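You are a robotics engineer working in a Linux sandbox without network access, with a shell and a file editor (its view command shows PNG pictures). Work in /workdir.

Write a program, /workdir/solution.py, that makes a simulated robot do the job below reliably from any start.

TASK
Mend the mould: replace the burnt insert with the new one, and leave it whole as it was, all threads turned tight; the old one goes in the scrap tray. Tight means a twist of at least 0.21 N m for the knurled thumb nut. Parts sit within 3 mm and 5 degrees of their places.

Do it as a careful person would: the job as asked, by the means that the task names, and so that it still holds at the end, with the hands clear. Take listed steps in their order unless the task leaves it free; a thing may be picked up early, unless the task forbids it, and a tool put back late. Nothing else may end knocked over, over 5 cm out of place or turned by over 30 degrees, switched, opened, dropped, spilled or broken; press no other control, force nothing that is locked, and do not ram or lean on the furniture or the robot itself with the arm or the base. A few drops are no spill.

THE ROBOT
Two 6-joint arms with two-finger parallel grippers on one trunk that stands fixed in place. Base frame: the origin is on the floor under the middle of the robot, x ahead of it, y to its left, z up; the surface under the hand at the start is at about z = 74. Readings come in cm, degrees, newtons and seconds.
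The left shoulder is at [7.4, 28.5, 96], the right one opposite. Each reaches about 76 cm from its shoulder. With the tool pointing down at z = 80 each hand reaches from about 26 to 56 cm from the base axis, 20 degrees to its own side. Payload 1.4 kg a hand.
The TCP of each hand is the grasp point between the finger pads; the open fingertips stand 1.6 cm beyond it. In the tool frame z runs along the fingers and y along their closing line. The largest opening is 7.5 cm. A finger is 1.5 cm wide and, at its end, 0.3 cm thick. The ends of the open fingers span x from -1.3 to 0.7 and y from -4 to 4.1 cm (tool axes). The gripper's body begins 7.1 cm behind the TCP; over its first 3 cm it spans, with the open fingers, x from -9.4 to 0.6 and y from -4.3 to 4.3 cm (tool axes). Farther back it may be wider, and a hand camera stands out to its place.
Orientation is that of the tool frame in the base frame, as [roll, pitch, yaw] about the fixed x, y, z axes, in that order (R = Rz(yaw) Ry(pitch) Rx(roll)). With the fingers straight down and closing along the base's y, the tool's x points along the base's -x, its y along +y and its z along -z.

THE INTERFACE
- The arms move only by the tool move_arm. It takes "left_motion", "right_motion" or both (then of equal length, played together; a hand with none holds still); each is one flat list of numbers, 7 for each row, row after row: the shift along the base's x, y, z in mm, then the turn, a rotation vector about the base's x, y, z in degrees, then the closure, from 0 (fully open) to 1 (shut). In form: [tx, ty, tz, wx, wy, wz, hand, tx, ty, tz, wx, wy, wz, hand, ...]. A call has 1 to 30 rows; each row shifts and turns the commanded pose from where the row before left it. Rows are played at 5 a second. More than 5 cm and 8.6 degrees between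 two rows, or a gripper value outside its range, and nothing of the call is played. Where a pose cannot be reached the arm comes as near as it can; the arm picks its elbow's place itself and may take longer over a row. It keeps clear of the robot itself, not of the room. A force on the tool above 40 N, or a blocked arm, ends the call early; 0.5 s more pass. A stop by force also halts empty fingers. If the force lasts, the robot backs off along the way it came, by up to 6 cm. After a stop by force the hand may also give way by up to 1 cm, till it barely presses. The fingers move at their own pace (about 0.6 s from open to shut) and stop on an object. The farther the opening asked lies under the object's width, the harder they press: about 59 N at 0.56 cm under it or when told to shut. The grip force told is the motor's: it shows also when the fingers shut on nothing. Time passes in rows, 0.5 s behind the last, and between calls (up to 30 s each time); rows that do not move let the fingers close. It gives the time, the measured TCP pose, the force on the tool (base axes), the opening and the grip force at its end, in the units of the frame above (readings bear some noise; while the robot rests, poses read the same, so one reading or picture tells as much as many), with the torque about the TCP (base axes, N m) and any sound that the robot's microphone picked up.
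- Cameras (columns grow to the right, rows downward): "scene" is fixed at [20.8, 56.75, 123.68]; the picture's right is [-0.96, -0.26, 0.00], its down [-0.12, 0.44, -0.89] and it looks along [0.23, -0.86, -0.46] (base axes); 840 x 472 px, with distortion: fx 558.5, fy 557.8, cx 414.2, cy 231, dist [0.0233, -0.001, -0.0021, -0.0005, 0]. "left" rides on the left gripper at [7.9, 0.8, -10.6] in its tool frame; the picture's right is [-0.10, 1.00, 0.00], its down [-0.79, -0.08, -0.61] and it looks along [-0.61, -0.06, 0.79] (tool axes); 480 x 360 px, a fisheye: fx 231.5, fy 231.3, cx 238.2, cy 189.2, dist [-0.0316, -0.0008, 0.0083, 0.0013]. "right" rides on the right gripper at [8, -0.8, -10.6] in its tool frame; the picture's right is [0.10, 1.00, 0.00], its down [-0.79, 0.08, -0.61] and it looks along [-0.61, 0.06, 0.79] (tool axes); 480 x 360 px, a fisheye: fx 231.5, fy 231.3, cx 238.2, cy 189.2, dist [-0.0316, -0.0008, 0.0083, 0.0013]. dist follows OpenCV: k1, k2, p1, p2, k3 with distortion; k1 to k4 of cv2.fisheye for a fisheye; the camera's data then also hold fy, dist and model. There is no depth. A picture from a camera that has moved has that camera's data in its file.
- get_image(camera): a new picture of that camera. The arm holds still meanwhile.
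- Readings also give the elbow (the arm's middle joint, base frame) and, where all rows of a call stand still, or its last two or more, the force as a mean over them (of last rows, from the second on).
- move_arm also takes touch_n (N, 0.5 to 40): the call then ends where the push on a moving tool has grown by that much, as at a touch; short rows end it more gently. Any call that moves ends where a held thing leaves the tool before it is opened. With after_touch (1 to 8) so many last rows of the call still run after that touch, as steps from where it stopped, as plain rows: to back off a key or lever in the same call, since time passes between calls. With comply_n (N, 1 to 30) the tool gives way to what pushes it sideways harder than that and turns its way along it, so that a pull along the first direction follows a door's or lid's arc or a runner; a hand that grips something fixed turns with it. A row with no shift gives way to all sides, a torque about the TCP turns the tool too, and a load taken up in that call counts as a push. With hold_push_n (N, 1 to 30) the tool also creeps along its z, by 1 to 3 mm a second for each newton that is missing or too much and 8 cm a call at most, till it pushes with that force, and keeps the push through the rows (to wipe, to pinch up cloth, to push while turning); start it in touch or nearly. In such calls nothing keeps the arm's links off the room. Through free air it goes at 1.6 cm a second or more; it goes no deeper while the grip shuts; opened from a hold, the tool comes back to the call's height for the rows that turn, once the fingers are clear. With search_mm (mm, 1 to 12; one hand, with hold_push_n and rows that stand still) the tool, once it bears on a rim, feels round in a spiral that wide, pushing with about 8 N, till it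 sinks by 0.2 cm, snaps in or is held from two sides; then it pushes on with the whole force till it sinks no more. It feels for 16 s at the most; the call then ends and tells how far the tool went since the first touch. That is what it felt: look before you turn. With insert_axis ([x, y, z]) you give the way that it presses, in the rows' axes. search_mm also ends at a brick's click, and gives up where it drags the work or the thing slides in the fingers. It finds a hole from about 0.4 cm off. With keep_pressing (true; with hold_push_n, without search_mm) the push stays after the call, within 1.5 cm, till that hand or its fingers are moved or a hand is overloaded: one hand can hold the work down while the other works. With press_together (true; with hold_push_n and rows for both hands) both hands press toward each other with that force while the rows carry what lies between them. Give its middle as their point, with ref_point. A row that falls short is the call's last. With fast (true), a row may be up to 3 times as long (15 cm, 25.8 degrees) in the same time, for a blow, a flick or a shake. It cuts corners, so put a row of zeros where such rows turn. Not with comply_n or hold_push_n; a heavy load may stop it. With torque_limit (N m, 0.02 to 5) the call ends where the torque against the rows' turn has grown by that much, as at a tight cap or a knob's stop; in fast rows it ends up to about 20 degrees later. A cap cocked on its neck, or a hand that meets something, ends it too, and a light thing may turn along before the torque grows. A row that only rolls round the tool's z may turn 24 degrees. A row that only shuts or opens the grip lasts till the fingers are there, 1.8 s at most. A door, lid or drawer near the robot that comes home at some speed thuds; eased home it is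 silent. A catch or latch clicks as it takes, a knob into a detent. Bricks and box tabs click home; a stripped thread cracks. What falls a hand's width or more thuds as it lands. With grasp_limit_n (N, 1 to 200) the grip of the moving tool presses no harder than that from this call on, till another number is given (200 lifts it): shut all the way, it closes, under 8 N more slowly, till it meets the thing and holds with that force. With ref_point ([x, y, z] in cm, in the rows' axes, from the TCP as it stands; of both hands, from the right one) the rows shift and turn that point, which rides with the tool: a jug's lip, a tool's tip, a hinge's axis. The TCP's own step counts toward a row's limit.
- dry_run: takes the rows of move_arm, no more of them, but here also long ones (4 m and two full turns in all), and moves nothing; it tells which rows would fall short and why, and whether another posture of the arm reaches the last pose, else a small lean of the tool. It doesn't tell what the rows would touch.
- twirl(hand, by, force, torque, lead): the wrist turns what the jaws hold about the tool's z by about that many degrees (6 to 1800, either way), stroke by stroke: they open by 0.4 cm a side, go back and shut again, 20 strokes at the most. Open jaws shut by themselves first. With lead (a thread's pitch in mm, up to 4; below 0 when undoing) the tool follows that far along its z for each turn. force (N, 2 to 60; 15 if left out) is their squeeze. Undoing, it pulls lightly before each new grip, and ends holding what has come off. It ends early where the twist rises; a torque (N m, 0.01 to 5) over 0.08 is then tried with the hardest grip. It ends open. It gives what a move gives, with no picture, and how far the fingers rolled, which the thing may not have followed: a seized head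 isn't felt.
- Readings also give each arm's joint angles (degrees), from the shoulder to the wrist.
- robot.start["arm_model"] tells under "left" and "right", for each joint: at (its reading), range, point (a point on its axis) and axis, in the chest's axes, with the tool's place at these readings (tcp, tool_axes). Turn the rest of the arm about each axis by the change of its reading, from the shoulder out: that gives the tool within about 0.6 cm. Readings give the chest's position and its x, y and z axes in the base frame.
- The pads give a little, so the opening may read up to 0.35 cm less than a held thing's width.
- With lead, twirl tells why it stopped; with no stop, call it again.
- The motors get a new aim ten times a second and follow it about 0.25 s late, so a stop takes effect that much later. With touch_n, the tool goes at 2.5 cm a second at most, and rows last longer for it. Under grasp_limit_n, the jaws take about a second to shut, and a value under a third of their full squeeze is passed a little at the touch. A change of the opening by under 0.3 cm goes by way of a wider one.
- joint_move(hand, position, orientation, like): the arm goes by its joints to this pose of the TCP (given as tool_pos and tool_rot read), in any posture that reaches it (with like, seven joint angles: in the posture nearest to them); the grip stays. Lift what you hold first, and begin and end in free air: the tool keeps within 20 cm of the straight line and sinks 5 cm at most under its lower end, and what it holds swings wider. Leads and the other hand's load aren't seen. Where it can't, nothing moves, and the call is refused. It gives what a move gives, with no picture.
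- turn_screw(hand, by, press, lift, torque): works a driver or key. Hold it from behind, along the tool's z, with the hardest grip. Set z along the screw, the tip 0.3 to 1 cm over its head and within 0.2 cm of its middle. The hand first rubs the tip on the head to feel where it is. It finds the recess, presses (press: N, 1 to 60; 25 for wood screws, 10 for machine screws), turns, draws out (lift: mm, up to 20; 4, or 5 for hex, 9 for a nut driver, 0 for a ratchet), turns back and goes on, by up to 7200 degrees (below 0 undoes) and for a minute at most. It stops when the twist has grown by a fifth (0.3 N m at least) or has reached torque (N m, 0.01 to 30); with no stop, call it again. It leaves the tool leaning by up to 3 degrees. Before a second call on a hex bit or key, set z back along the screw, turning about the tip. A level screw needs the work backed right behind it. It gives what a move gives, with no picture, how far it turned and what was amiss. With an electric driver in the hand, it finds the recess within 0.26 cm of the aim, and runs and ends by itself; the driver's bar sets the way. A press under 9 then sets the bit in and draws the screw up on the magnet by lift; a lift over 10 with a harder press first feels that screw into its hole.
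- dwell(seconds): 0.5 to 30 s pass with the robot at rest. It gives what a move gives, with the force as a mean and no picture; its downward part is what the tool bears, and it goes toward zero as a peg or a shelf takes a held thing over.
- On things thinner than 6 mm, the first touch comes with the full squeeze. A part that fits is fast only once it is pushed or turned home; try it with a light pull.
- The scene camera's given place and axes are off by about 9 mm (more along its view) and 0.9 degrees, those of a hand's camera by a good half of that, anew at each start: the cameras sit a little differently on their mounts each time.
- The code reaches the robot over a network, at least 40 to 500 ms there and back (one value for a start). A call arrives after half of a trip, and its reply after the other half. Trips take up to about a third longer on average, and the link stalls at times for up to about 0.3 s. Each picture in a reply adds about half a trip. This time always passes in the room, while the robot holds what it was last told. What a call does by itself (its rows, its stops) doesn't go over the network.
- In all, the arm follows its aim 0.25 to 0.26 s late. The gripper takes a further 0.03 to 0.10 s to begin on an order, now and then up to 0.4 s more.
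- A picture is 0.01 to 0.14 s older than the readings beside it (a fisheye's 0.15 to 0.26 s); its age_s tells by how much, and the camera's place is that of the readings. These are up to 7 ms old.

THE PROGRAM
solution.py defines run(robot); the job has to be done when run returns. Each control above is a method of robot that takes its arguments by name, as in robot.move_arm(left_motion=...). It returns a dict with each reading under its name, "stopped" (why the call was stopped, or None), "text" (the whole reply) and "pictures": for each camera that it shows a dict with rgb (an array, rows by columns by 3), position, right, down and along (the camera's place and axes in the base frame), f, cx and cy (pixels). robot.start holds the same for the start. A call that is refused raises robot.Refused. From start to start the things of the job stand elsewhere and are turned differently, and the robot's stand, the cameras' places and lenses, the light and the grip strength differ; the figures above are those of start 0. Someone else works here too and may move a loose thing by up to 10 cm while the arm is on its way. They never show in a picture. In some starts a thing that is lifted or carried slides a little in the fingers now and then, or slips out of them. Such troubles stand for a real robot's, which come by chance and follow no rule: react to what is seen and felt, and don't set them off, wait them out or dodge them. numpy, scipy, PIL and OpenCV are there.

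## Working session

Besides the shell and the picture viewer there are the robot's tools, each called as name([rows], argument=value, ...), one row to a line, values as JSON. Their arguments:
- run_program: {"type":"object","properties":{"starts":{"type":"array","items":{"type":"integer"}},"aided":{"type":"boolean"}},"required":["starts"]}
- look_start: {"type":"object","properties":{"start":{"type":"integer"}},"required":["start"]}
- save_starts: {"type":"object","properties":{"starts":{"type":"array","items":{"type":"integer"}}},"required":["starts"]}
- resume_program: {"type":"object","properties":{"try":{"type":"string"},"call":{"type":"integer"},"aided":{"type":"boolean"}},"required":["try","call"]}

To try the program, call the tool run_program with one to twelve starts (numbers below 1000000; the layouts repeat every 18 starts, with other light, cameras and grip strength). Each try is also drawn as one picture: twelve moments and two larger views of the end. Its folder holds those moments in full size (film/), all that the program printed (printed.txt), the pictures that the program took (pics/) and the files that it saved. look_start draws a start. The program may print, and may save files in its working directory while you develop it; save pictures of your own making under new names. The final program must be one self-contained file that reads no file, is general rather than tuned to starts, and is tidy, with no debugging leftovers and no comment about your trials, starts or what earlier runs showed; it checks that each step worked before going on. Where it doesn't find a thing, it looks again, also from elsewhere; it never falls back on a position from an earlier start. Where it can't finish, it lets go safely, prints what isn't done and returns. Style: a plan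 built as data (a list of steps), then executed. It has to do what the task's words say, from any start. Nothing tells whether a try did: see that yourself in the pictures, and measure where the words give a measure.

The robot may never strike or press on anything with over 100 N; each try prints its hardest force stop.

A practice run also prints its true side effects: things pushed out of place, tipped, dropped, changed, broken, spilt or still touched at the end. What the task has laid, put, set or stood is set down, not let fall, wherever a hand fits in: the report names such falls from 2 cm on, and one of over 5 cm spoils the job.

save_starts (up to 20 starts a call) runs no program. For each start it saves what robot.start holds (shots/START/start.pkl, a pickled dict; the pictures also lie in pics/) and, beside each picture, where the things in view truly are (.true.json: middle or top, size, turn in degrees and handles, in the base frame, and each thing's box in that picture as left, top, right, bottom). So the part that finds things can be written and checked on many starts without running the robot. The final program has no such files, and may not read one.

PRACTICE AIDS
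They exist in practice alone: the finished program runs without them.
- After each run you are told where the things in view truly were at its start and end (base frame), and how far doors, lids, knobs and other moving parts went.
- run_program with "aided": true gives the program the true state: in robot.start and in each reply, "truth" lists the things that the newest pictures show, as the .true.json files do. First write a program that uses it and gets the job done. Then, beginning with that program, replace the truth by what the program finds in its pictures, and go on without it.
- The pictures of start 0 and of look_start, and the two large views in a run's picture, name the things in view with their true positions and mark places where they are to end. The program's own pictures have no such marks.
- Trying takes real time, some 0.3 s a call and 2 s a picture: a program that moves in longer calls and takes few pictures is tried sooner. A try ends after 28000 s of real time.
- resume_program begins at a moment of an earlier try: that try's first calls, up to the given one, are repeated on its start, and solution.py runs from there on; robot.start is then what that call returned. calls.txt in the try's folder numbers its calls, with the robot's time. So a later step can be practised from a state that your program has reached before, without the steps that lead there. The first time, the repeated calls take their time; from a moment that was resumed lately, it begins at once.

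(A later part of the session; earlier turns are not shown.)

```bash
cd /workdir/dev; ls; wc -l src/*.py; cat build.py
```

```text
__pycache__
build.py
cfg.json
dry.py
ed.py
f1.py
f2.py
f3.py
fing.pkl
g1.py
h1.py
h2.py
h3.py
h4.py
hn.py
hv.py
j1.py
k1.pkl
k1.py
k2.py
kin.py
lib0.py
m1.py
m2.py
mock.py
ov.py
r1.py
sag.py
sh.py
sheet.py
slips.py
sol.py
solution_029.py
src
src_old
src_old2
st.py
t1.py
t10.py
t11.py
t2.py
t3.py
t7.py
t8.py
t9.py
tf.sh
truthpath.py
tv.sh
v1.py
v2.py
v3.py
v4.py
v5.py
v6.py
v7.py
vis0.py
x1.py
x2.py
x3.py
x4.py
x5.py
x9.py
x_common.py
x_dev.py
x_drop.py
x_dry.py
x_nut.py
x_slip.py
x_stand.py
   113 src/10_geometry.py
   243 src/20_vision.py
   246 src/30_shapes.py
   319 src/40_arm.py
   392 src/50_scene.py
   497 src/60_moves.py
   272 src/70_job.py
  2082 total
import glob,sys,os
D=os.path.dirname(os.path.abspath(__file__))
def source(): return '\n\n'.join(open(f).read().strip('\n')+'\n' for f in sorted(glob.glob(D+'/src/*.py')))
if __name__=='__main__':
    s=source(); open(D+'/sol.py','w').write(s)
    for f in sys.argv[1:]: s+='\n\n'+open(f).read()
    open(D+'/../solution.py','w').write(s)
```

```bash
cd /workdir/dev; cat src/70_job.py
```

```text
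# ---------------------------------------------------------------- the job

Swing = namedtuple("Swing", "arm grip low high")
LIGHT_SQUEEZE, RUNNING_TWIST, FIRM_TWIST, TIGHT_TWIST = 0.4, 0.19, 0.33, 0.45


class Mender(Worker):
    """The steps of the job. Each looks at how things stand, so it can be run again after a trouble,
    and raises Trouble unless it has seen that it worked."""

    # ---- working at a stud

    def swing_for(self, nut):
        """The hand and grip that give the longest strokes round a nut's stud, and their ends."""
        home, yaws, best = self.scene.home(nut), span(180, 5), (0, None)
        for arm in self.arms:
            middle = arm.chain.bearing(home) - heading(home)
            easy = self.effort(arm, nut, self.on_stud(nut, middle + yaws, THREAD_LENGTH), NUT.grips) < 15
            for grip, usable in zip(NUT.grips, easy.T):
                runs = [list(run) for ok, run in itertools.groupby(range(len(yaws)), lambda i: usable[i]) if ok]
                low, high = yaws[max(runs, key=len)][[0, -1]] + (5, -5) if runs else (0, 0)
                low, high = max(low, (low + high) / 2 - 100), min(high, (low + high) / 2 + 100)
                swing = Swing(arm, grip, middle + low, middle + high)
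                merit = high - low - (180 - lean(grip)) - 0.3 * norm(home[:2, 3] - arm.chain.points[0, :2])
                if merit > best[0] and high - low > 50:
                    best = merit, swing
        if best[1] is None:
            raise Trouble(f"no hand can turn the {nut.name}")
        return best[1]

    def on_stud(self, nut, yaw, rise):
        return self.scene.home(nut) @ shift(z=rise) @ spin(yaw)

    def stroke(self, nut, swing, start, end, rise, press=0.0, lead=PITCH):
        """The aims of a stroke round the stud, which rises by lead for each turn."""
        yaws = np.linspace(start, end, int(abs(end - start) / 15) + 2)
        return swing.arm.aims(self.on_stud(nut, yaws, rise + (yaws - start) / 360 * lead) @ swing.grip, press)

    def swing_back(self, nut, swing, start, end, rise):
        arm, back = swing.arm, self.stroke(nut, swing, start, end, rise, lead=0)
        arm.move([back[0], 2 * NUT_RADIUS + 1.05, *back[1:], *arm.circling(back[-1], 0.25, 4)], 1.5, 17, fast=True)

    def study(self, nut, swing, start, end):
        """Look at the mould from along a stroke, so that the hand will keep to the stud's axis.
        Gives the views."""
        self.make_way(swing.arm)
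        swing.arm.move([2 * NUT_RADIUS + PLAY])
        views = []
        for yaw in (start, (start + end) / 2, end):
            self.travel(swing.arm, self.on_stud(nut, yaw, HOVER + THREAD_LENGTH) @ swing.grip)
            views.append(self.look(swing.arm))
        return views

    def check_nut(self, nut, swing, start, end):
        """How high the nut stands on its stud, as seen from along a stroke."""
        rises = [self.scene.measure_rise(view, nut) for view in self.study(nut, swing, start, end)]
        rises = [rise for rise in rises if rise is not None]
        if not rises:
            nut.lose()
            raise Trouble(f"the {nut.name} is not seen on its stud")
        self.scene.put_home(nut, np.median(rises))
        return np.median(rises)

    def reach_for(self, nut, swing, start, end):
        """Bring the fingers round a nut on its stud, at the start of a stroke. Gives its rise."""
        rise = max(self.check_nut(nut, swing, end, start), 0)
        nut.pose = self.on_stud(nut, start, rise)
        self.approach(swing.arm, nut, swing.grip)
        return rise

    def run_off(self, nut):
        """Turn a nut up its stud till it can be lifted off, and stand it on the table."""
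        arm, grip, low, high = swing = self.swing_for(nut)
        rise = self.reach_for(nut, swing, low, high)
        rise *= rise > 0.2
        for count in range(int(10 * 360 / (high - low))):
            self.clasp(arm, nut, grip)
            arm.move(self.stroke(nut, swing, low, high, rise, -0.15), 1.0, 16, fast=True)
            rise = min(rise + (high - low) / 360 * PITCH, THREAD_LENGTH)
            nut.pose = self.on_stud(nut, high, rise)
            if rise > THREAD_LENGTH - 0.08 and self.lift(arm, nut, grip, 2.4):
                return self.park(arm)
            self.swing_back(nut, swing, high, low, rise)
            if count == 0:
                self.look(arm)
        raise Trouble(f"the {nut.name} does not come off")

    def start_nut(self, nut, swing):
        """Set a loose nut on its stud and give it a first stroke. It is let go only if it stays on."""
        arm, grip, low, high = swing
        self.stand_up(nut)
        self.study(nut, swing, low, high)
        loose = self.on_stud(nut, high, THREAD_LENGTH)
        self.fetch(nut, loose[None], [0], [arm], grip[None])
        self.seat(arm, loose, STUD_TIP_Z - NUT_Z - THREAD_LENGTH)
        held = swing._replace(grip=inverse(arm.hold))
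        arm.move(self.stroke(nut, held, high, low, THREAD_LENGTH, PRESS, 0), 1.0, 16, fast=True)
        self.look(arm, touching=True)
        miss = gap(loose, nut.pose)
        if norm(miss[:2]) > 0.45 or not -0.5 < miss[2] < 0.3:
            raise Trouble(f"the {nut.name} has left its stud")
        arm.carry(None)
        self.scene.put_home(nut, THREAD_LENGTH)
        self.swing_back(nut, swing, low, high, THREAD_LENGTH)

    def tighten(self, nut, swing, rise):
        """Turn on in small steps with the hardest grip. True once the twist is that of a tight nut,
        or is firm and grows no more because the fingers slip."""
        arm, twists = swing.arm, []
        self.clasp(arm, nut, swing.grip)
        for yaw in np.arange(swing.high - 6, max(swing.high - 73, swing.low), -6):
            aim = arm.aims(self.on_stud(nut, yaw, rise) @ swing.grip)[0]
            arm.move([aim] * 4)
            twists.append(arm.twist)
            if twists[-1] > TIGHT_TWIST or len(twists) > 3 and min(twists[-4:]) > FIRM_TWIST:
                print(f"The {nut.name} is turned with {twists[-1]:.2f} N m.")
                self.open_up(arm, 2 * NUT_RADIUS + PLAY)
                return True
        self.swing_back(nut, swing, yaw, swing.high, rise)
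        return False

    # ---- working at the tray

    def in_tray(self, thing):
        self.find(self.scene.tray)
        self.find(thing)
        place = apply(inverse(self.scene.tray.pose) @ thing.pose, thing.shape.middle)
        return np.abs(place[:2]).max() < 4.7 and place[2] < 3.3

    def tray_places(self, thing, like):
        """Poses on the tray's floor for a thing that leans like a given pose, with the cost of each."""
        shape, tray = thing.shape, self.scene.tray
        x, y, yaw = grid(span(2, 1), span(2, 1), np.arange(0, 360, 15)).T
        frames = shape.grounded(shift(x, y) @ spin(yaw) @ pose(axes=like[:3, :3]) @ shift(*-shape.middle), 0.4)
        inside = np.abs(apply(frames, shape.points)[..., :2]).max((1, 2)) < 4.5
        frames = tray.pose @ frames[inside]
        room = self.scene.heights([thing, tray], 0).elbowroom(apply(frames, shape.filling))
        return frames, 1.5 * np.hypot(x, y)[inside] + 20 * np.maximum(0.8 - room, 0)

    # ---- the steps

    def survey(self):
        for arm in self.arms[::-1]:
            self.rest(arm)
        for arm in self.arms:
            for y, tilt in ((34, -15), (24, -20), (40, -8)):
                self.travel(arm, shift(27, y * arm.outward, TABLE_Z + 18) @ hand_down(0, tilt))
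                if arm.calibrate():
                    break
            self.rest(arm)
        for arm, goal in self.outlooks():
            self.look_from(arm, goal)
        if not self.scene.burnt.found:
            raise Trouble("no mould with a burnt insert is to be seen")
        self.find(self.scene.spare)
        self.find(self.scene.tray)
        self.scene.foreign = ~self.scene.bare

    def unscrew(self, name):
        nut = self.scene.named(name)
        self.find(nut)
        if nut.fitted:
            self.run_off(nut)
        self.stand_up(nut)

    def lay_aside(self, name):
        self.stand_up(self.scene.named(name))

    def scrap(self, name):
        thing, tray, leg = self.scene.named(name), self.scene.tray, NO_LEG
        if self.in_tray(thing):
            return
        if not (thing.fitted or self.scene.stands(thing)):
            leg = self.best_leg(thing, self.arms, thing.shape.odd_grips, *self.tray_places(thing, thing.pose))
        if leg.arm:
            self.take(thing, leg)
        else:
            leg = self.fetch(thing, *self.tray_places(thing, np.eye(4)), self.arms, thing.shape.grips)
        arm, goal = leg.arm, leg.goal
        self.travel(arm, shift(z=4.2) @ goal @ inverse(arm.hold))
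        if not self.scene.locate(self.look(arm), tray, least=FAIR - 0.1):
            tray.doubt()
            raise Trouble("the scrap tray is not where it was")
        frames, costs = self.tray_places(thing, goal)
        costs += self.effort(arm, thing, frames, inverse(arm.hold)[None])[:, 0] + 0.05 * norm(gap(goal, frames)[:, 3:])
        if not np.isfinite(costs).any():
            raise Trouble("the scrap tray is out of this hand's reach")
        self.set_down(arm, frames[costs.argmin()])
        if not self.in_tray(thing):
            raise Trouble(f"the {thing.name} is not in the tray")

    def fit(self, name, entry):
        scene, thing = self.scene, self.scene.named(name)
        self.find(thing)
        if not scene.at_home(thing):
            leg = self.fetch(thing, scene.home(thing)[None], [0], self.arms, thing.shape.grips)
            self.seat(leg.arm, leg.goal, entry)
            self.let_go(leg.arm)
            self.find(thing)
            if not scene.at_home(thing):
                raise Trouble(f"the {thing.name} does not sit in its place")
        scene.put_home(thing)

    def screw_on(self, name):
        nut = self.scene.named(name)
        self.find(nut)
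        arm, grip, low, high = swing = self.swing_for(nut)
        if nut.fitted:
            rise = self.reach_for(nut, swing, high, low)
        else:
            self.start_nut(nut, swing)
            rise = THREAD_LENGTH
        to_go = rise
        for _ in range(int(10 * 360 / (high - low))):
            self.clasp(arm, nut, grip, LIGHT_SQUEEZE)
            press = PRESS if rise > THREAD_LENGTH - 0.2 else 0.1
            arm.move(self.stroke(nut, swing, high, low, rise, press), 1.0, 16, fast=True)
            to_go -= (high - low) / 360 * PITCH
            rise, down = max(to_go, 0.1), to_go < 0 or arm.twist > RUNNING_TWIST
            self.swing_back(nut, swing, low, high, rise)
            if down and self.tighten(nut, swing, rise):
                if self.check_nut(nut, swing, high, low) < 0.22:
                    return
                self.run_off(nut)
                raise Trouble(f"the {nut.name} jammed on its way down")
        raise Trouble(f"the {nut.name} does not get tight")

    def withdraw(self):
        self.recover()
        for arm in self.arms:
            self.rest(arm)


Step = namedtuple("Step", "aim action arguments")
PLAN = [
    Step("find the mould, the new insert and the tray", Mender.survey, ()),
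    Step("take off the right nut", Mender.unscrew, ("right nut",)),
    Step("take off the left nut", Mender.unscrew, ("left nut",)),
    Step("lift off the clamp bar", Mender.lay_aside, ("clamp bar",)),
    Step("put the burnt insert in the scrap tray", Mender.scrap, ("burnt insert",)),
    Step("fit the new insert", Mender.fit, ("new insert", BLOCK_Z - SEAT_Z)),
    Step("put the clamp bar back", Mender.fit, ("clamp bar", STUD_TIP_Z - BAR_Z)),
    Step("screw the left nut tight", Mender.screw_on, ("left nut",)),
    Step("screw the right nut tight", Mender.screw_on, ("right nut",)),
    Step("take the hands away", Mender.withdraw, ()),
]
LET_GO = Step("let go", Mender.abandon, ())
ATTEMPTS = 14


def carry_out(mender, step, attempts=ATTEMPTS):
    for attempt in range(attempts):
        try:
            if attempt:
                mender.recover()
            step.action(mender, *step.arguments)
            return True
        except (Trouble, ValueError, IndexError) as trouble:  # a picture may also defeat the fitting
            print(f"Trying to {step.aim}: {trouble}.")
    return False


def run(robot):
    mender = Mender(robot)
    for number, step in enumerate(PLAN):
        if not carry_out(mender, step):
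            if not carry_out(mender, PLAN[-1], 2):
                carry_out(mender, LET_GO, 1)
                carry_out(mender, PLAN[-1], 2)
            print("Not done: " + "; ".join(left.aim for left in PLAN[number:-1] or PLAN[-1:]) + ".")
            return
    print("The mould is mended.")
```

```bash
cd /workdir/dev; python3 build.py x_dev.py; (timeout 550 python3 mock.py "[0,1,2,3,4,6,7,8]" > /tmp/m1.txt 2>&1 &) ; timeout 550 python3 mock.py "[9,10,11,12,13,15,16,17]" > /tmp/m2.txt 2>&1; sleep 15; grep -av "unreachable aim" /tmp/m1.txt | cut -c1-200 | tail -30; grep -av "unreachable aim" /tmp/m2.txt | cut -c1-200 | tail -30
```

```text
The left nut is turned with 0.50 N m.
The right nut is turned with 0.50 N m.
0 True:145 True:290 True:314 True:344 True:414 True:449 True:634 True:814 True:818 282 18s
The left nut is turned with 0.50 N m.
The right nut is turned with 0.50 N m.
1 True:146 True:304 True:333 True:363 True:429 True:464 True:679 True:865 True:869 314 17s
The left nut is turned with 0.50 N m.
The right nut is turned with 0.50 N m.
2 True:145 True:292 True:321 True:356 True:424 True:459 True:670 True:856 True:860 299 19s
The left nut is turned with 0.50 N m.
The right nut is turned with 0.50 N m.
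3 True:146 True:311 True:339 True:400 True:440 True:480 True:663 True:844 True:848 312 30s
The left nut is turned with 0.50 N m.
The right nut is turned with 0.50 N m.
4 True:146 True:292 True:322 True:357 True:424 True:460 True:671 True:857 True:860 299 19s
The left nut is turned with 0.50 N m.
The right nut is turned with 0.50 N m.
6 True:145 True:291 True:320 True:357 True:401 True:438 True:648 True:834 True:837 290 7s
The left nut is turned with 0.50 N m.
The right nut is turned with 0.50 N m.
7 True:146 True:291 True:321 True:356 True:403 True:440 True:650 True:835 True:839 291 5s
The left nut is turned with 0.50 N m.
The right nut is turned with 0.50 N m.
8 True:146 True:303 True:332 True:392 True:461 True:496 True:710 True:896 True:900 326 35s
The left nut is turned with 0.50 N m.
The right nut is turned with 0.50 N m.
9 True:146 True:287 True:312 True:371 True:448 True:483 True:655 True:836 True:840 290 32s
The left nut is turned with 0.50 N m.
The right nut is turned with 0.50 N m.
10 True:146 True:312 True:340 True:371 True:439 True:479 True:664 True:844 True:848 310 18s
The left nut is turned with 0.50 N m.
The right nut is turned with 0.50 N m.
11 True:146 True:304 True:333 True:395 True:468 True:503 True:717 True:903 True:907 326 40s
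The left nut is turned with 0.50 N m.
The right nut is turned with 0.50 N m.
12 True:144 True:302 True:332 True:362 True:400 True:435 True:650 True:836 True:840 304 9s
The left nut is turned with 0.50 N m.
The right nut is turned with 0.50 N m.
13 True:145 True:291 True:322 True:357 True:401 True:439 True:649 True:835 True:839 290 10s
The left nut is turned with 0.50 N m.
The right nut is turned with 0.50 N m.
15 True:145 True:300 True:329 True:390 True:439 True:474 True:686 True:872 True:876 312 24s
The left nut is turned with 0.50 N m.
The right nut is turned with 0.50 N m.
16 True:145 True:304 True:334 True:365 True:433 True:469 True:684 True:870 True:874 315 14s
The left nut is turned with 0.50 N m.
The right nut is turned with 0.50 N m.
17 True:145 True:311 True:339 True:400 True:442 True:482 True:665 True:846 True:850 312 25s
```

```bash
cd /workdir/dev; cat src/60_moves.py
```

```text
# ---------------------------------------------------------------- handling

Leg = namedtuple("Leg", "cost arm source grip goal")
NO_LEG = Leg(np.inf, None, None, None, None)
HOVER, SQUEEZE, PRESS = 3.2, 0.8, 0.75


def aloft(tool, height):
    """The shift that draws a tool up between whatever lies beside its open fingers."""
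    up = np.array([0, 0, 1]) - tool[2, 1] * tool[:3, 1]
    return shift(*np.multiply.outer(up / norm(up), height))


class Worker:
    """Looks at the bench, and moves things on it with either arm."""

    def __init__(self, robot):
        self.link = Link(robot)
        self.arms = [Arm(self.link, side) for side in ("right", "left")]
        self.scene = Scene()

    # ---- moving the arms

    def travel(self, arm, goal):
        """Go to a pose on a way that keeps the hand and its load above everything."""
        start = arm.tool
        yaws = [arm.chain.bearing(frame) + arm.chain.roll(frame) for frame in (start, goal)]
        first, last = (spin(-yaw)[:3, :3] @ frame[:3, :3] for yaw, frame in zip(yaws, (start, goal)))
        tilting, way = rotvec(last @ first.T), goal[:3, 3] - start[:3, 3]
        count = int(max(norm(way), (abs(yaws[1] - yaws[0]) + norm(tilting)) / 2.5, 1))
        steps = np.arange(count + 1)
        share = steps[:, None] / count
        path = shift(*(start[:3, 3] + share * way).T) @ spin(yaws[0] + share[:, 0] * (yaws[1] - yaws[0]))
        path = path @ pose(axes=rot(share * tilting) @ first)
        if self.scene.bare.any():
            room = self.scene.heights([arm.load], 1.5, 1.5 if arm.load else 3.5).headroom(apply(path, arm.outline))
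            needed = np.minimum(path[:, 2, 3] - room + 1.6, TABLE_Z + 22)
            ramps = needed - 0.8 * np.maximum(np.abs(steps[:, None] - steps) - 2, 0)
            path[:, 2, 3] = np.maximum(path[:, 2, 3], ramps.max(1))
        arm.move(arm.aims([*path[:-1:2 if arm.load else 3], path[-1], goal]), 2.6 if arm.load else 4.0)

    def rest(self, arm):
        if norm(gap(arm.tool, arm.resting)[:3]) > 4:
            self.travel(arm, arm.resting)

    def make_way(self, arm):
        for other in self.arms:
            if other is not arm:
                self.rest(other)

    # ---- looking

    def look(self, arm, touching=False):
        """Take a picture and learn from it: the arm's true pose, the table, loose things, and how
        its load is held unless that is touching something."""
        scene, view = self.scene, arm.view()
        if arm.load:
            view.hold_seen = not touching and scene.measure_hold(view, arm)
            arm.load.pose = arm.tool @ arm.hold
        fit = scene.sight_mould(view) if scene.mould.found else scene.find_mould(view)
        view.sure = fit is not None
        if fit:
            if not scene.mould.found:
                levelling = pose(axes=(spin(heading(fit.pose)) @ inverse(fit.pose))[:3, :3])
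                x, y, _ = arm.tool[:3, 3] + apply(levelling, fit.pose[:3, 3] - arm.tool[:3, 3])
                scene.set_mould(shift(x, y, TABLE_Z) @ spin(heading(fit.pose)))
            tool = scene.mould.pose @ inverse(fit.pose) @ arm.tool
            lever = np.eye(6)
            lever[:3, 3:] = np.cross(np.eye(3), tool[:3, 3] - scene.mould.pose[:3, 3]).T * RAD
            arm.misreading.learn(arm.joints, gap(arm.reading, tool), 4 * lever @ fit.spread @ lever.T)
            view.eye = arm.tool @ arm.mount
            if arm.load:
                arm.load.pose = arm.tool @ arm.hold
            if scene.burnt.home is None:
                scene.spot_burnt(view)
        if arm.misreading.seen:
            scene.keep_track(view, arm.load)
            scene.map_table(view, arm.load)
        return view

    def look_from(self, arm, goal):
        self.make_way(arm)
        if arm.opening < FULL_OPENING:
            arm.move([FULL_OPENING])
        self.travel(arm, goal)
        return self.look(arm)

    def outlooks(self):
        """Poses from which the hands see the whole bench."""
        spots = ((44, 12, 20, 8), (34, 8, 15, -5), (28, 30, 0, -12), (42, 44, 0, 0), (52, 28, 0, 15))
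        return [(arm, shift(x, y * arm.outward, TABLE_Z + 22) @ hand_down(-yaw * arm.outward, tilt))
                for arm in self.arms for x, y, yaw, tilt in spots]

    def viewpoint(self, thing, back, height, aside):
        """A hand and its pose for looking at a thing from nearby, or None."""
        place, options = shift(*thing.pose[:2, 3], TABLE_Z + height), []
        for arm, tilt in itertools.product(self.arms, (12, 25)):
            goal = place @ spin(arm.chain.bearing(place) + aside) @ shift(-back) @ hand_down(0, tilt)
            room = self.scene.heights([], 1.0).headroom(apply(goal, hand_points(FULL_OPENING)))
            goal = shift(z=max(2.0 - room, 0)) @ goal
            cost = arm.strain(goal[None])[0] + 0.4 * (tilt + norm(gap(arm.tool, goal)[:3]))
            if cost < np.inf and room > -8:
                options.append((cost, arm, goal))
        return min(options, key=lambda option: option[0])[1:] if options else None

    def inspect(self, thing):
        """Look at where a thing is believed to be from some sides, till it is seen well enough."""
        if thing.grade < PLAIN:
            thing.doubt()
        for count, spot in enumerate(((4, 13, 0), (1, 15, 50), (1, 15, -50), (10, 17, 0))):
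            if thing.pose is None or thing.grade >= PLAIN - 0.03 * count:
                return
            viewpoint = self.viewpoint(thing, *spot)
            if viewpoint:
                view = self.look_from(*viewpoint)
                if thing.grade < PLAIN:
                    self.scene.locate(view, thing, least=max(thing.grade, FAIR))

    def find(self, thing):
        """Make sure where a thing is: look round its last place, then all over the bench."""
        self.inspect(thing)
        for arm, goal in self.outlooks():
            if thing.grade < FAIR + 0.08 * thing.upset:
                frame, fitted, grade = thing.pose, thing.fitted, thing.grade
                view = self.look_from(arm, goal)
                if thing.grade > grade or self.scene.locate(view, thing, least=max(grade, FAIR)):
                    self.inspect(thing)
                if thing.grade <= grade:
                    thing.note(frame, fitted, grade)
        if not thing.found:
            raise Trouble(f"the {thing.name} is nowhere to be seen")
        thing.grade = max(thing.grade, PLAIN)

    # ---- choosing hands, grips and places

    def effort(self, arm, thing, frames, grips):
        """How awkward each grip is with the thing at each frame; infinite where it cannot be done."""
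        tools = combined(frames, grips)
        effort, free = np.full(len(tools), np.inf), np.flatnonzero(lean(tools) > 125)
        points, heights = hand_points(thing.shape.opening(grips[0])), self.scene.heights([thing], 0.25)
        free = free[heights.headroom(apply(tools[free], points)) > 0.1]
        if len(free):
            strain = np.maximum(arm.strain(tools[free]), 0.6 * arm.strain(shift(z=HOVER + 1) @ tools[free]))
            tilt, roll = np.degrees(np.arcsin(tools[free, 2, :2])).T
            sway = np.outer(0.12 * np.maximum(norm(points) - 5, 0), (0, 0, 1))
            cramped = np.maximum(-heights.headroom(apply(tools[free], points) - sway), 0)
            effort[free] = strain + 0.15 * np.abs(tilt + 8) + 0.2 * np.abs(roll) + 15 * cramped
        return effort.reshape(-1, len(grips))

    def parking(self, thing, near, turns, count=40):
        """Bare places on the table for a thing in some turns, with the cost of each: roomy, near and
        well clear of the robot's stand is best, and nuts keep out of the bar's way."""
        places = shift(*grid(np.arange(26, 60, 2), np.arange(-50, 41, 2)).T)
        frames = combined(places, thing.shape.grounded(turns))
        room = self.scene.heights([thing], 0).elbowroom(apply(frames, thing.shape.points))
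        cost = 0.25 * norm(frames[:, :2, 3] - near[:2, 3]) + 2.5 * np.maximum(4.5 - room, 0)
        cost += 1.5 * np.maximum(32 - frames[:, 0, 3], 0)
        if thing.shape is NUT:
            cost += 8 * (np.abs(apply(inverse(self.scene.mould.pose), frames[:, :3, 3])[:, 1]) < 20)
        order = [i for i in np.argsort(cost) if room[i] > 1.2][:count * len(turns)]
        return frames[order], cost[order]

    def best_leg(self, thing, arms, stacks, goals, costs):
        """The easiest way for one of the arms to take a thing to one of the goals, with one grip
        from some stacks."""
        sunk = self.scene.ground(thing) - apply(thing.pose, thing.shape.points)[:, 2].min()
        best, sources = NO_LEG, shift(z=max(sunk, 0)) @ thing.pose @ thing.shape.alike
        for arm, grips in itertools.product(arms, stacks) if len(goals) else ():
            taking = self.effort(arm, thing, sources, grips) + 0.02 * np.abs(heading(thing.shape.alike))[:, None]
            usable = np.flatnonzero(np.isfinite(taking).any(0))
            if len(usable):
                total = taking.min(0)[usable] + self.effort(arm, thing, goals, grips[usable]) + np.c_[costs]
                goal, grip = np.unravel_index(total.argmin(), total.shape)
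                if total[goal, grip] < best.cost:
                    source = sources[taking[:, usable[grip]].argmin()]
                    best = Leg(total[goal, grip], arm, source, grips[usable[grip]], goals[goal])
        return best

    def route(self, thing, goals, costs, arms, grips):
        """The next leg that takes a thing to one of the goals, and whether it gets there: it may
        end on the table instead, where another hand or grip can go on."""
        direct, relay = self.best_leg(thing, arms, [grips], goals, costs), NO_LEG
        if direct.cost > 22:
            stops, effort = self.parking(thing, (thing.pose + goals[0]) / 2, spin(np.arange(0, 360, 30)), 60)
            onward = [self.effort(arm, thing, stops, grips) + self.effort(arm, thing, goals, grips).min(0)
                      for arm in arms]
            relay = self.best_leg(thing, self.arms, [thing.shape.grips], stops, effort + np.min(onward, (0, 2)) + 10)
        if min(direct.cost, relay.cost) == np.inf:
            return self.righting(thing), False
        return (direct, True) if direct.cost <= relay.cost else (relay, False)

    def layovers(self, thing, turns):
        """Places before each shoulder, where the hands turn most freely, for a thing that is not yet
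        upright. Each costs what it takes to right it from there."""
        yaws, stops, costs = spin(np.arange(0, 360, 20)), [], []
        for arm in self.arms:
            near = shift(42, 30 * arm.outward)
            frames, cost = self.parking(thing, near, combined(yaws, turns), 3)
            goals = self.parking(thing, near, combined(yaws, np.vstack(thing.shape.stages)), 2)[0]
            onward = [self.effort(arm, thing, frames, grips) + self.effort(arm, thing, goals, grips).min(0)
                      for grips in thing.shape.odd_grips]
            cost += 0.1 * norm(gap(thing.pose, frames)[:, :3]) + 0.5 * lean(frames)
            stops.append(frames)
            costs.append(cost + np.hstack(onward).min(1, initial=60))
        return np.vstack(stops), np.hstack(costs)

    def righting_options(self, thing):
        """Stacks of grips, with goals and their costs, for getting a thing upright: at once if possible,
        else by way of a layover. If it lies too near something for a proper grip, it is pinched anyhow."""
        shape, yaws = thing.shape, spin(heading(thing.pose) + np.arange(0, 360, 20))
        proper = [[shape.grips]] * bool(lean(thing.pose) < 4) + [shape.odd_grips]
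        for stage, stacks in itertools.product(shape.stages, proper):
            frames, costs = self.parking(thing, thing.pose, combined(yaws, stage), 25 // len(stage))
            yield stacks, frames, costs + 0.03 * norm(gap(thing.pose, frames)[:, 3:])
        as_it_lies = pose(axes=thing.pose[None, :3, :3])
        yield shape.odd_grips, *self.layovers(thing, np.vstack([shape.halfway, as_it_lies]))
        stops, costs = self.layovers(thing, as_it_lies)
        for knack in (np.eye(4), turn(0, 12), turn(0, -12), shift(z=-0.9)):
            yield [grips @ knack for grips in shape.pinches(thing.pose)], stops, costs

    def righting(self, thing):
        """The next leg towards standing a thing upright on the table."""
        for stacks, goals, costs in self.righting_options(thing):
            leg = self.best_leg(thing, self.arms, stacks, goals, costs)
            if leg.arm:
                return leg
        thing.doubt()
        raise Trouble(f"no hand can take the {thing.name} from where it lies")

    # ---- taking

    def approach(self, arm, thing, grip):
        """Bring the open fingers round a thing, looking at it from just above first."""
        self.make_way(arm)
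        arm.move([thing.shape.opening(grip)])
        planned, up = thing.pose, aloft(thing.pose @ grip, np.linspace(HOVER, 0, 9))
        self.travel(arm, up[0] @ planned @ grip)
        for attempt in range(5):
            if attempt:
                arm.settle(up[0] @ thing.pose @ grip)
            view = self.look(arm)
            if not thing.fitted:
                self.check_place(view, thing, planned)
            miss = gap(arm.tool, up[0] @ thing.pose @ grip)
            allowed = 1 if thing.fitted or self.scene.stands(thing) else 3
            if attempt and norm(miss[:2]) < 0.18 * allowed and norm(miss[3:]) < allowed:
                break
        down = arm.aims(up @ thing.pose @ grip)
        arm.move([*down, *arm.circling(down[-1], 0.25, 8)], 0.6)
        if norm(gap(arm.tool, thing.pose @ grip)[:3]) > 0.6:
            thing.lose()
            raise Trouble(f"the fingers met something on the way down to the {thing.name}")

    def check_place(self, view, thing, planned):
        """See that a loose thing is still about at the planned pose, and note its exact one."""
        if not self.scene.locate(view, thing):
            screened = hidden(apply(planned, thing.shape.filling), view.eye[:3, 3], self.scene.things([thing]))
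            if thing.found and screened.mean() > 0.25:
                return
            thing.doubt()
            raise Trouble(f"the {thing.name} is not where it was")
        alike = thing.pose @ LOOKALIKES[thing.shape]
        changes = gap(planned, alike)
        nearest = norm(changes[:, 3:]).argmin()
        thing.pose = alike[nearest]
        if norm(changes[nearest, :3]) > 2.5 or norm(changes[nearest, 3:]) > 15:
            thing.upset = lean(thing.pose) > 4
            raise Trouble(f"the {thing.name} lies otherwise than it was seen before")

    @staticmethod
    def clasp(arm, thing, grip, squeeze=SQUEEZE):
        least, most = thing.shape.widths_in(grip)
        arm.move([least - squeeze])
        if not least - 0.38 < arm.width < most + 0.28:
            thing.lose()
            raise Trouble(f"the fingers did not close on the {thing.name}")

    @staticmethod
    def draw_up(arm, aims):
        """Play aims that raise the load. False, and back down, if it stays where it is."""
        start, level = arm.aim, arm.reading[2, 3]
        arm.move(aims, 0.8)
        if arm.reading[2, 3] - level > 0.4 * min(arm.aim[2, 3] - start[2, 3], HOVER):
            return True
        arm.move([start], 0.8)
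        return False

    def lift(self, arm, thing, grip, height):
        """Take the clasped thing straight up. False if it stays where it is."""
        arm.carry(thing, grip)
        up = arm.aims(shift(z=np.linspace(0, height, 7)) @ thing.pose @ grip)
        if not self.draw_up(arm, [*arm.circling(up, 0.15, 6), *arm.circling(up[-1], 0.2, 4)]):
            arm.carry(None)
            return False
        thing.note(arm.tool @ arm.hold)
        self.look(arm)
        return True

    def take(self, thing, leg):
        arm, on_mould = leg.arm, self.scene.near_mould(apply(thing.pose, thing.shape.middle), 0)
        thing.pose = leg.source
        try:
            self.approach(arm, thing, leg.grip)
            self.clasp(arm, thing, leg.grip)
            if not self.lift(arm, thing, leg.grip, 3.6 if on_mould else 2.8):
                thing.lose()
                raise Trouble(f"the {thing.name} does not come up")
        except Trouble:
            arm.shunned.append(leg.source @ leg.grip)
            raise
        if on_mould:
            self.skirt(arm, arm.tool)

    def skirt(self, arm, tool):
        """Carry an insert to the mould's side, level with a pose of the hand over its pocket, so that
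        it does not pass over the other inserts."""
        goal = shift(*-7.5 * self.scene.home(arm.load)[:3, 0]) @ tool
        if arm.load.colour in DULL and arm.strain(goal[None])[0] < 20:
            self.travel(arm, goal)

    def stand_up(self, thing):
        """See to it that a thing stands upright on the table."""
        for _ in range(4):
            self.find(thing)
            if self.scene.stands(thing) and self.scene.ground(thing) == TABLE_Z:
                return
            leg = self.righting(thing)
            self.take(thing, leg)
            self.set_down(leg.arm, leg.goal)
        raise Trouble(f"the {thing.name} does not stay upright")

    def fetch(self, thing, goals, costs, arms, grips):
        """Get a thing into a hand that can take it to one of the goals. Gives that leg."""
        for _ in range(4):
            self.find(thing)
            if not thing.fitted:
                self.stand_up(thing)
            leg, direct = self.route(thing, goals, costs, arms, grips)
            self.take(thing, leg)
            if direct:
                return leg
            self.set_down(leg.arm, leg.goal)
        raise Trouble(f"the {thing.name} cannot be brought within reach")

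    # ---- putting

    def lower(self, arm, goal, level):
        """Lower the load till it bears, which it should do level cm above its pose goal.
        Tells how high it stays."""
        height = arm.height_over(goal)
        for _ in range(8):
            level = min(level, height) - 0.55
            aims = arm.aims(shift(z=np.linspace(height, level, 7)) @ goal @ inverse(arm.hold), 0.15)
            arm.move(arm.circling(aims, 0.2, 6), 0.8)
            height = arm.height_over(goal)
            if height > level + 0.28:
                return height
            level = max(height - 0.6, 0)
        raise Trouble(f"nothing bears the {arm.load.name}")

    def wiggle(self, arm, goal, radius):
        """Press the load on where it bears, circling, and follow it down if it sinks."""
        height = arm.height_over(goal)
        aim = arm.aims(shift(z=height) @ goal @ inverse(arm.hold), PRESS)
        arm.move(arm.circling(aim, radius, int(30 * radius), 6), 0.8)
        if 0.2 < arm.height_over(goal) < height - 0.25:
            self.lower(arm, goal, arm.height_over(goal) - 0.3)

    def open_up(self, arm, opening):
        """Stop pressing, open the fingers and draw them out."""
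        arm.carry(None)
        arm.move([arm.reading, opening, arm.shifted(arm.reading, aloft(arm.tool, HOVER))], 1.0)

    def let_go(self, arm):
        """Release the load, which has then to be seen anew."""
        arm.load.note(arm.tool @ arm.hold, grade=0.0)
        arm.load.upset = lean(arm.load.pose) > 9
        self.open_up(arm, arm.width + PLAY)

    def set_down(self, arm, goal):
        """Put the load down on the table or in the tray, by touch."""
        thing, on_table = arm.load, apply(goal, arm.load.shape.points)[:, 2].min() < TABLE_Z + 0.1
        try:
            self.travel(arm, shift(z=3.5) @ goal @ inverse(arm.hold))
            view = self.look(arm)
            if on_table and not self.scene.vacant(view, thing, goal):
                raise Trouble(f"the place for the {thing.name} is taken")
            arm.move(arm.aims(shift(z=np.array([3, 2, 1])) @ goal @ inverse(arm.hold), 0.15), 0.8)
            if self.lower(arm, goal, 0) > 1.0:
                raise Trouble(f"something is in the way under the {thing.name}")
        except Trouble:
            if arm.load:
                self.scene.shun(thing, goal)
            raise
        self.let_go(arm)
        view = self.look(arm)
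        if thing.grade < PLAIN:
            self.scene.locate(view, thing)

    def hover(self, arm, goal):
        """Hold the load at a pose, checked with the camera."""
        for _ in range(4):
            arm.settle(goal @ inverse(arm.hold))
            view = self.look(arm)
            miss = gap(arm.load.pose, goal)
            if norm(miss[:2]) < 0.13 and abs(miss[2]) < 0.25 and norm(miss[3:]) < 0.8:
                break
        if not (view.sure and view.hold_seen):
            raise Trouble(f"the {arm.load.name} cannot be seen well enough in the fingers")

    def work_in(self, arm, goal, depth):
        """Wiggle the load for as long as it gets on, each time correcting where it strays.
        True once it is less than depth above goal."""
        lowest, stalls, correction = arm.height_over(goal), 0, np.zeros(2)
        while stalls < 3:
            self.wiggle(arm, shift(*correction) @ goal, (0.45, 0.7, 0.55)[stalls])
            self.look(arm, touching=True)
            height = arm.height_over(goal)
            if height < depth:
                return True
            correction = np.clip(correction + 0.7 * gap(arm.load.pose, goal)[:2], -0.45, 0.45)
            lowest, stalls = (height, 0) if height < lowest - 0.2 else (lowest, stalls + 1)
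        return False

    def snug(self, arm, goal):
        """Whether the load, wiggled and pressed down, stays put when it is drawn to each side."""
        self.wiggle(arm, goal, 0.45)
        aim, places = arm.aim, []
        for side in ((1, 0), (-1, 0), (0, 1), (0, -1)):
            arm.move([shift(*side) @ aim], 0.5)
            places.append((arm.tool @ arm.hold)[:2, 3])
        arm.move([aim])
        return np.ptp(places, axis=0).max() < 0.62

    def seat(self, arm, goal, entry):
        """Work the load into its place, or till it is held fast; entry is how much higher it stays
        if it misses that place. Each miss corrects the aim, and later tries feel round about."""
        thing, correction, depth = arm.load, np.zeros(2), 0.1 + 0.16 * entry
        above = shift(z=entry + 1.8) @ goal @ inverse(arm.hold)
        self.skirt(arm, above)
        self.travel(arm, above)
        self.look(arm)
        for aside in [(0, 0)] * 2 + list(circle((0, 0, 0), 0.18, 4)[:, :2]):
            if thing.shape is NUT and arm.slid:
                raise Trouble(f"the {thing.name} has slid in the fingers")
            target = shift(*aside) @ goal
            self.hover(arm, shift(z=entry + 0.55) @ target)
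            self.lower(arm, shift(*correction) @ target, entry)
            self.look(arm, touching=True)
            miss = gap(thing.pose, target)
            sunk = -miss[2] < depth and norm(miss[:2]) < 0.25 + 0.1 * entry or self.work_in(arm, target, depth)
            if norm(gap(thing.pose, goal)[:2]) < 0.35 + 0.25 * entry:
                if self.snug(arm, target) or self.snug(arm, target) if thing.shape is NUT else sunk:
                    return
            correction = np.clip(correction + 0.6 * miss[:2], -0.4, 0.4)
            if not self.draw_up(arm, arm.aims(shift(z=entry + 1.8) @ target @ inverse(arm.hold))):
                return
        raise Trouble(f"the {thing.name} does not go into its place")

    def park(self, arm):
        """Stand the load on a bare place nearby."""
        thing, now = arm.load, arm.tool @ arm.hold
        stages = [*thing.shape.stages, thing.shape.halfway, pose(axes=now[None, :3, :3])]
        for stage, count in itertools.product(stages, (30, 300)):
            frames, costs = self.parking(thing, now, combined(spin(np.arange(0, 360, 15)), stage), count // len(stage))
            costs += self.effort(arm, thing, frames, inverse(arm.hold)[None])[:, 0]
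            costs += 0.02 * norm(gap(now, frames)[:, 3:])
            if np.isfinite(costs).any():
                return self.set_down(arm, frames[costs.argmin()])
        raise Trouble(f"there is no room for the {thing.name}")

    # ---- after a trouble

    def recover(self):
        """Get both hands free and clear, and set down what they hold."""
        for arm in self.arms:
            if arm.load and arm.load.fitted:
                arm.play(arm.aims(arm.load.pose @ inverse(arm.hold)), 0.6)
                self.let_go(arm)
            room = self.scene.heights([arm.load], 1.0).headroom(apply(arm.tool, arm.outline))
            if room < 1.5 and arm.load:
                free = self.draw_up(arm, [arm.shifted(arm.aim, shift(z=HOVER))])
                if not free and self.scene.near_mould(arm.tool[:3, 3], 0):
                    self.let_go(arm)
            elif room < 1.5:
                self.open_up(arm, arm.width + 1.0 if arm.opening < arm.width - 0.2 else arm.opening)
            arm.regain()
            if arm.load:
                self.park(arm)

    def abandon(self):
        """As a last resort, lower each load right where it is till it bears, and let go."""
        for arm in self.arms:
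            if arm.load:
                height = apply(arm.tool @ arm.hold, arm.load.shape.points)[:, 2].min() - TABLE_Z
                arm.play([arm.shifted(arm.aim, shift(z=-height - 0.5))], 0.5, touch_n=10)
                self.let_go(arm)
```

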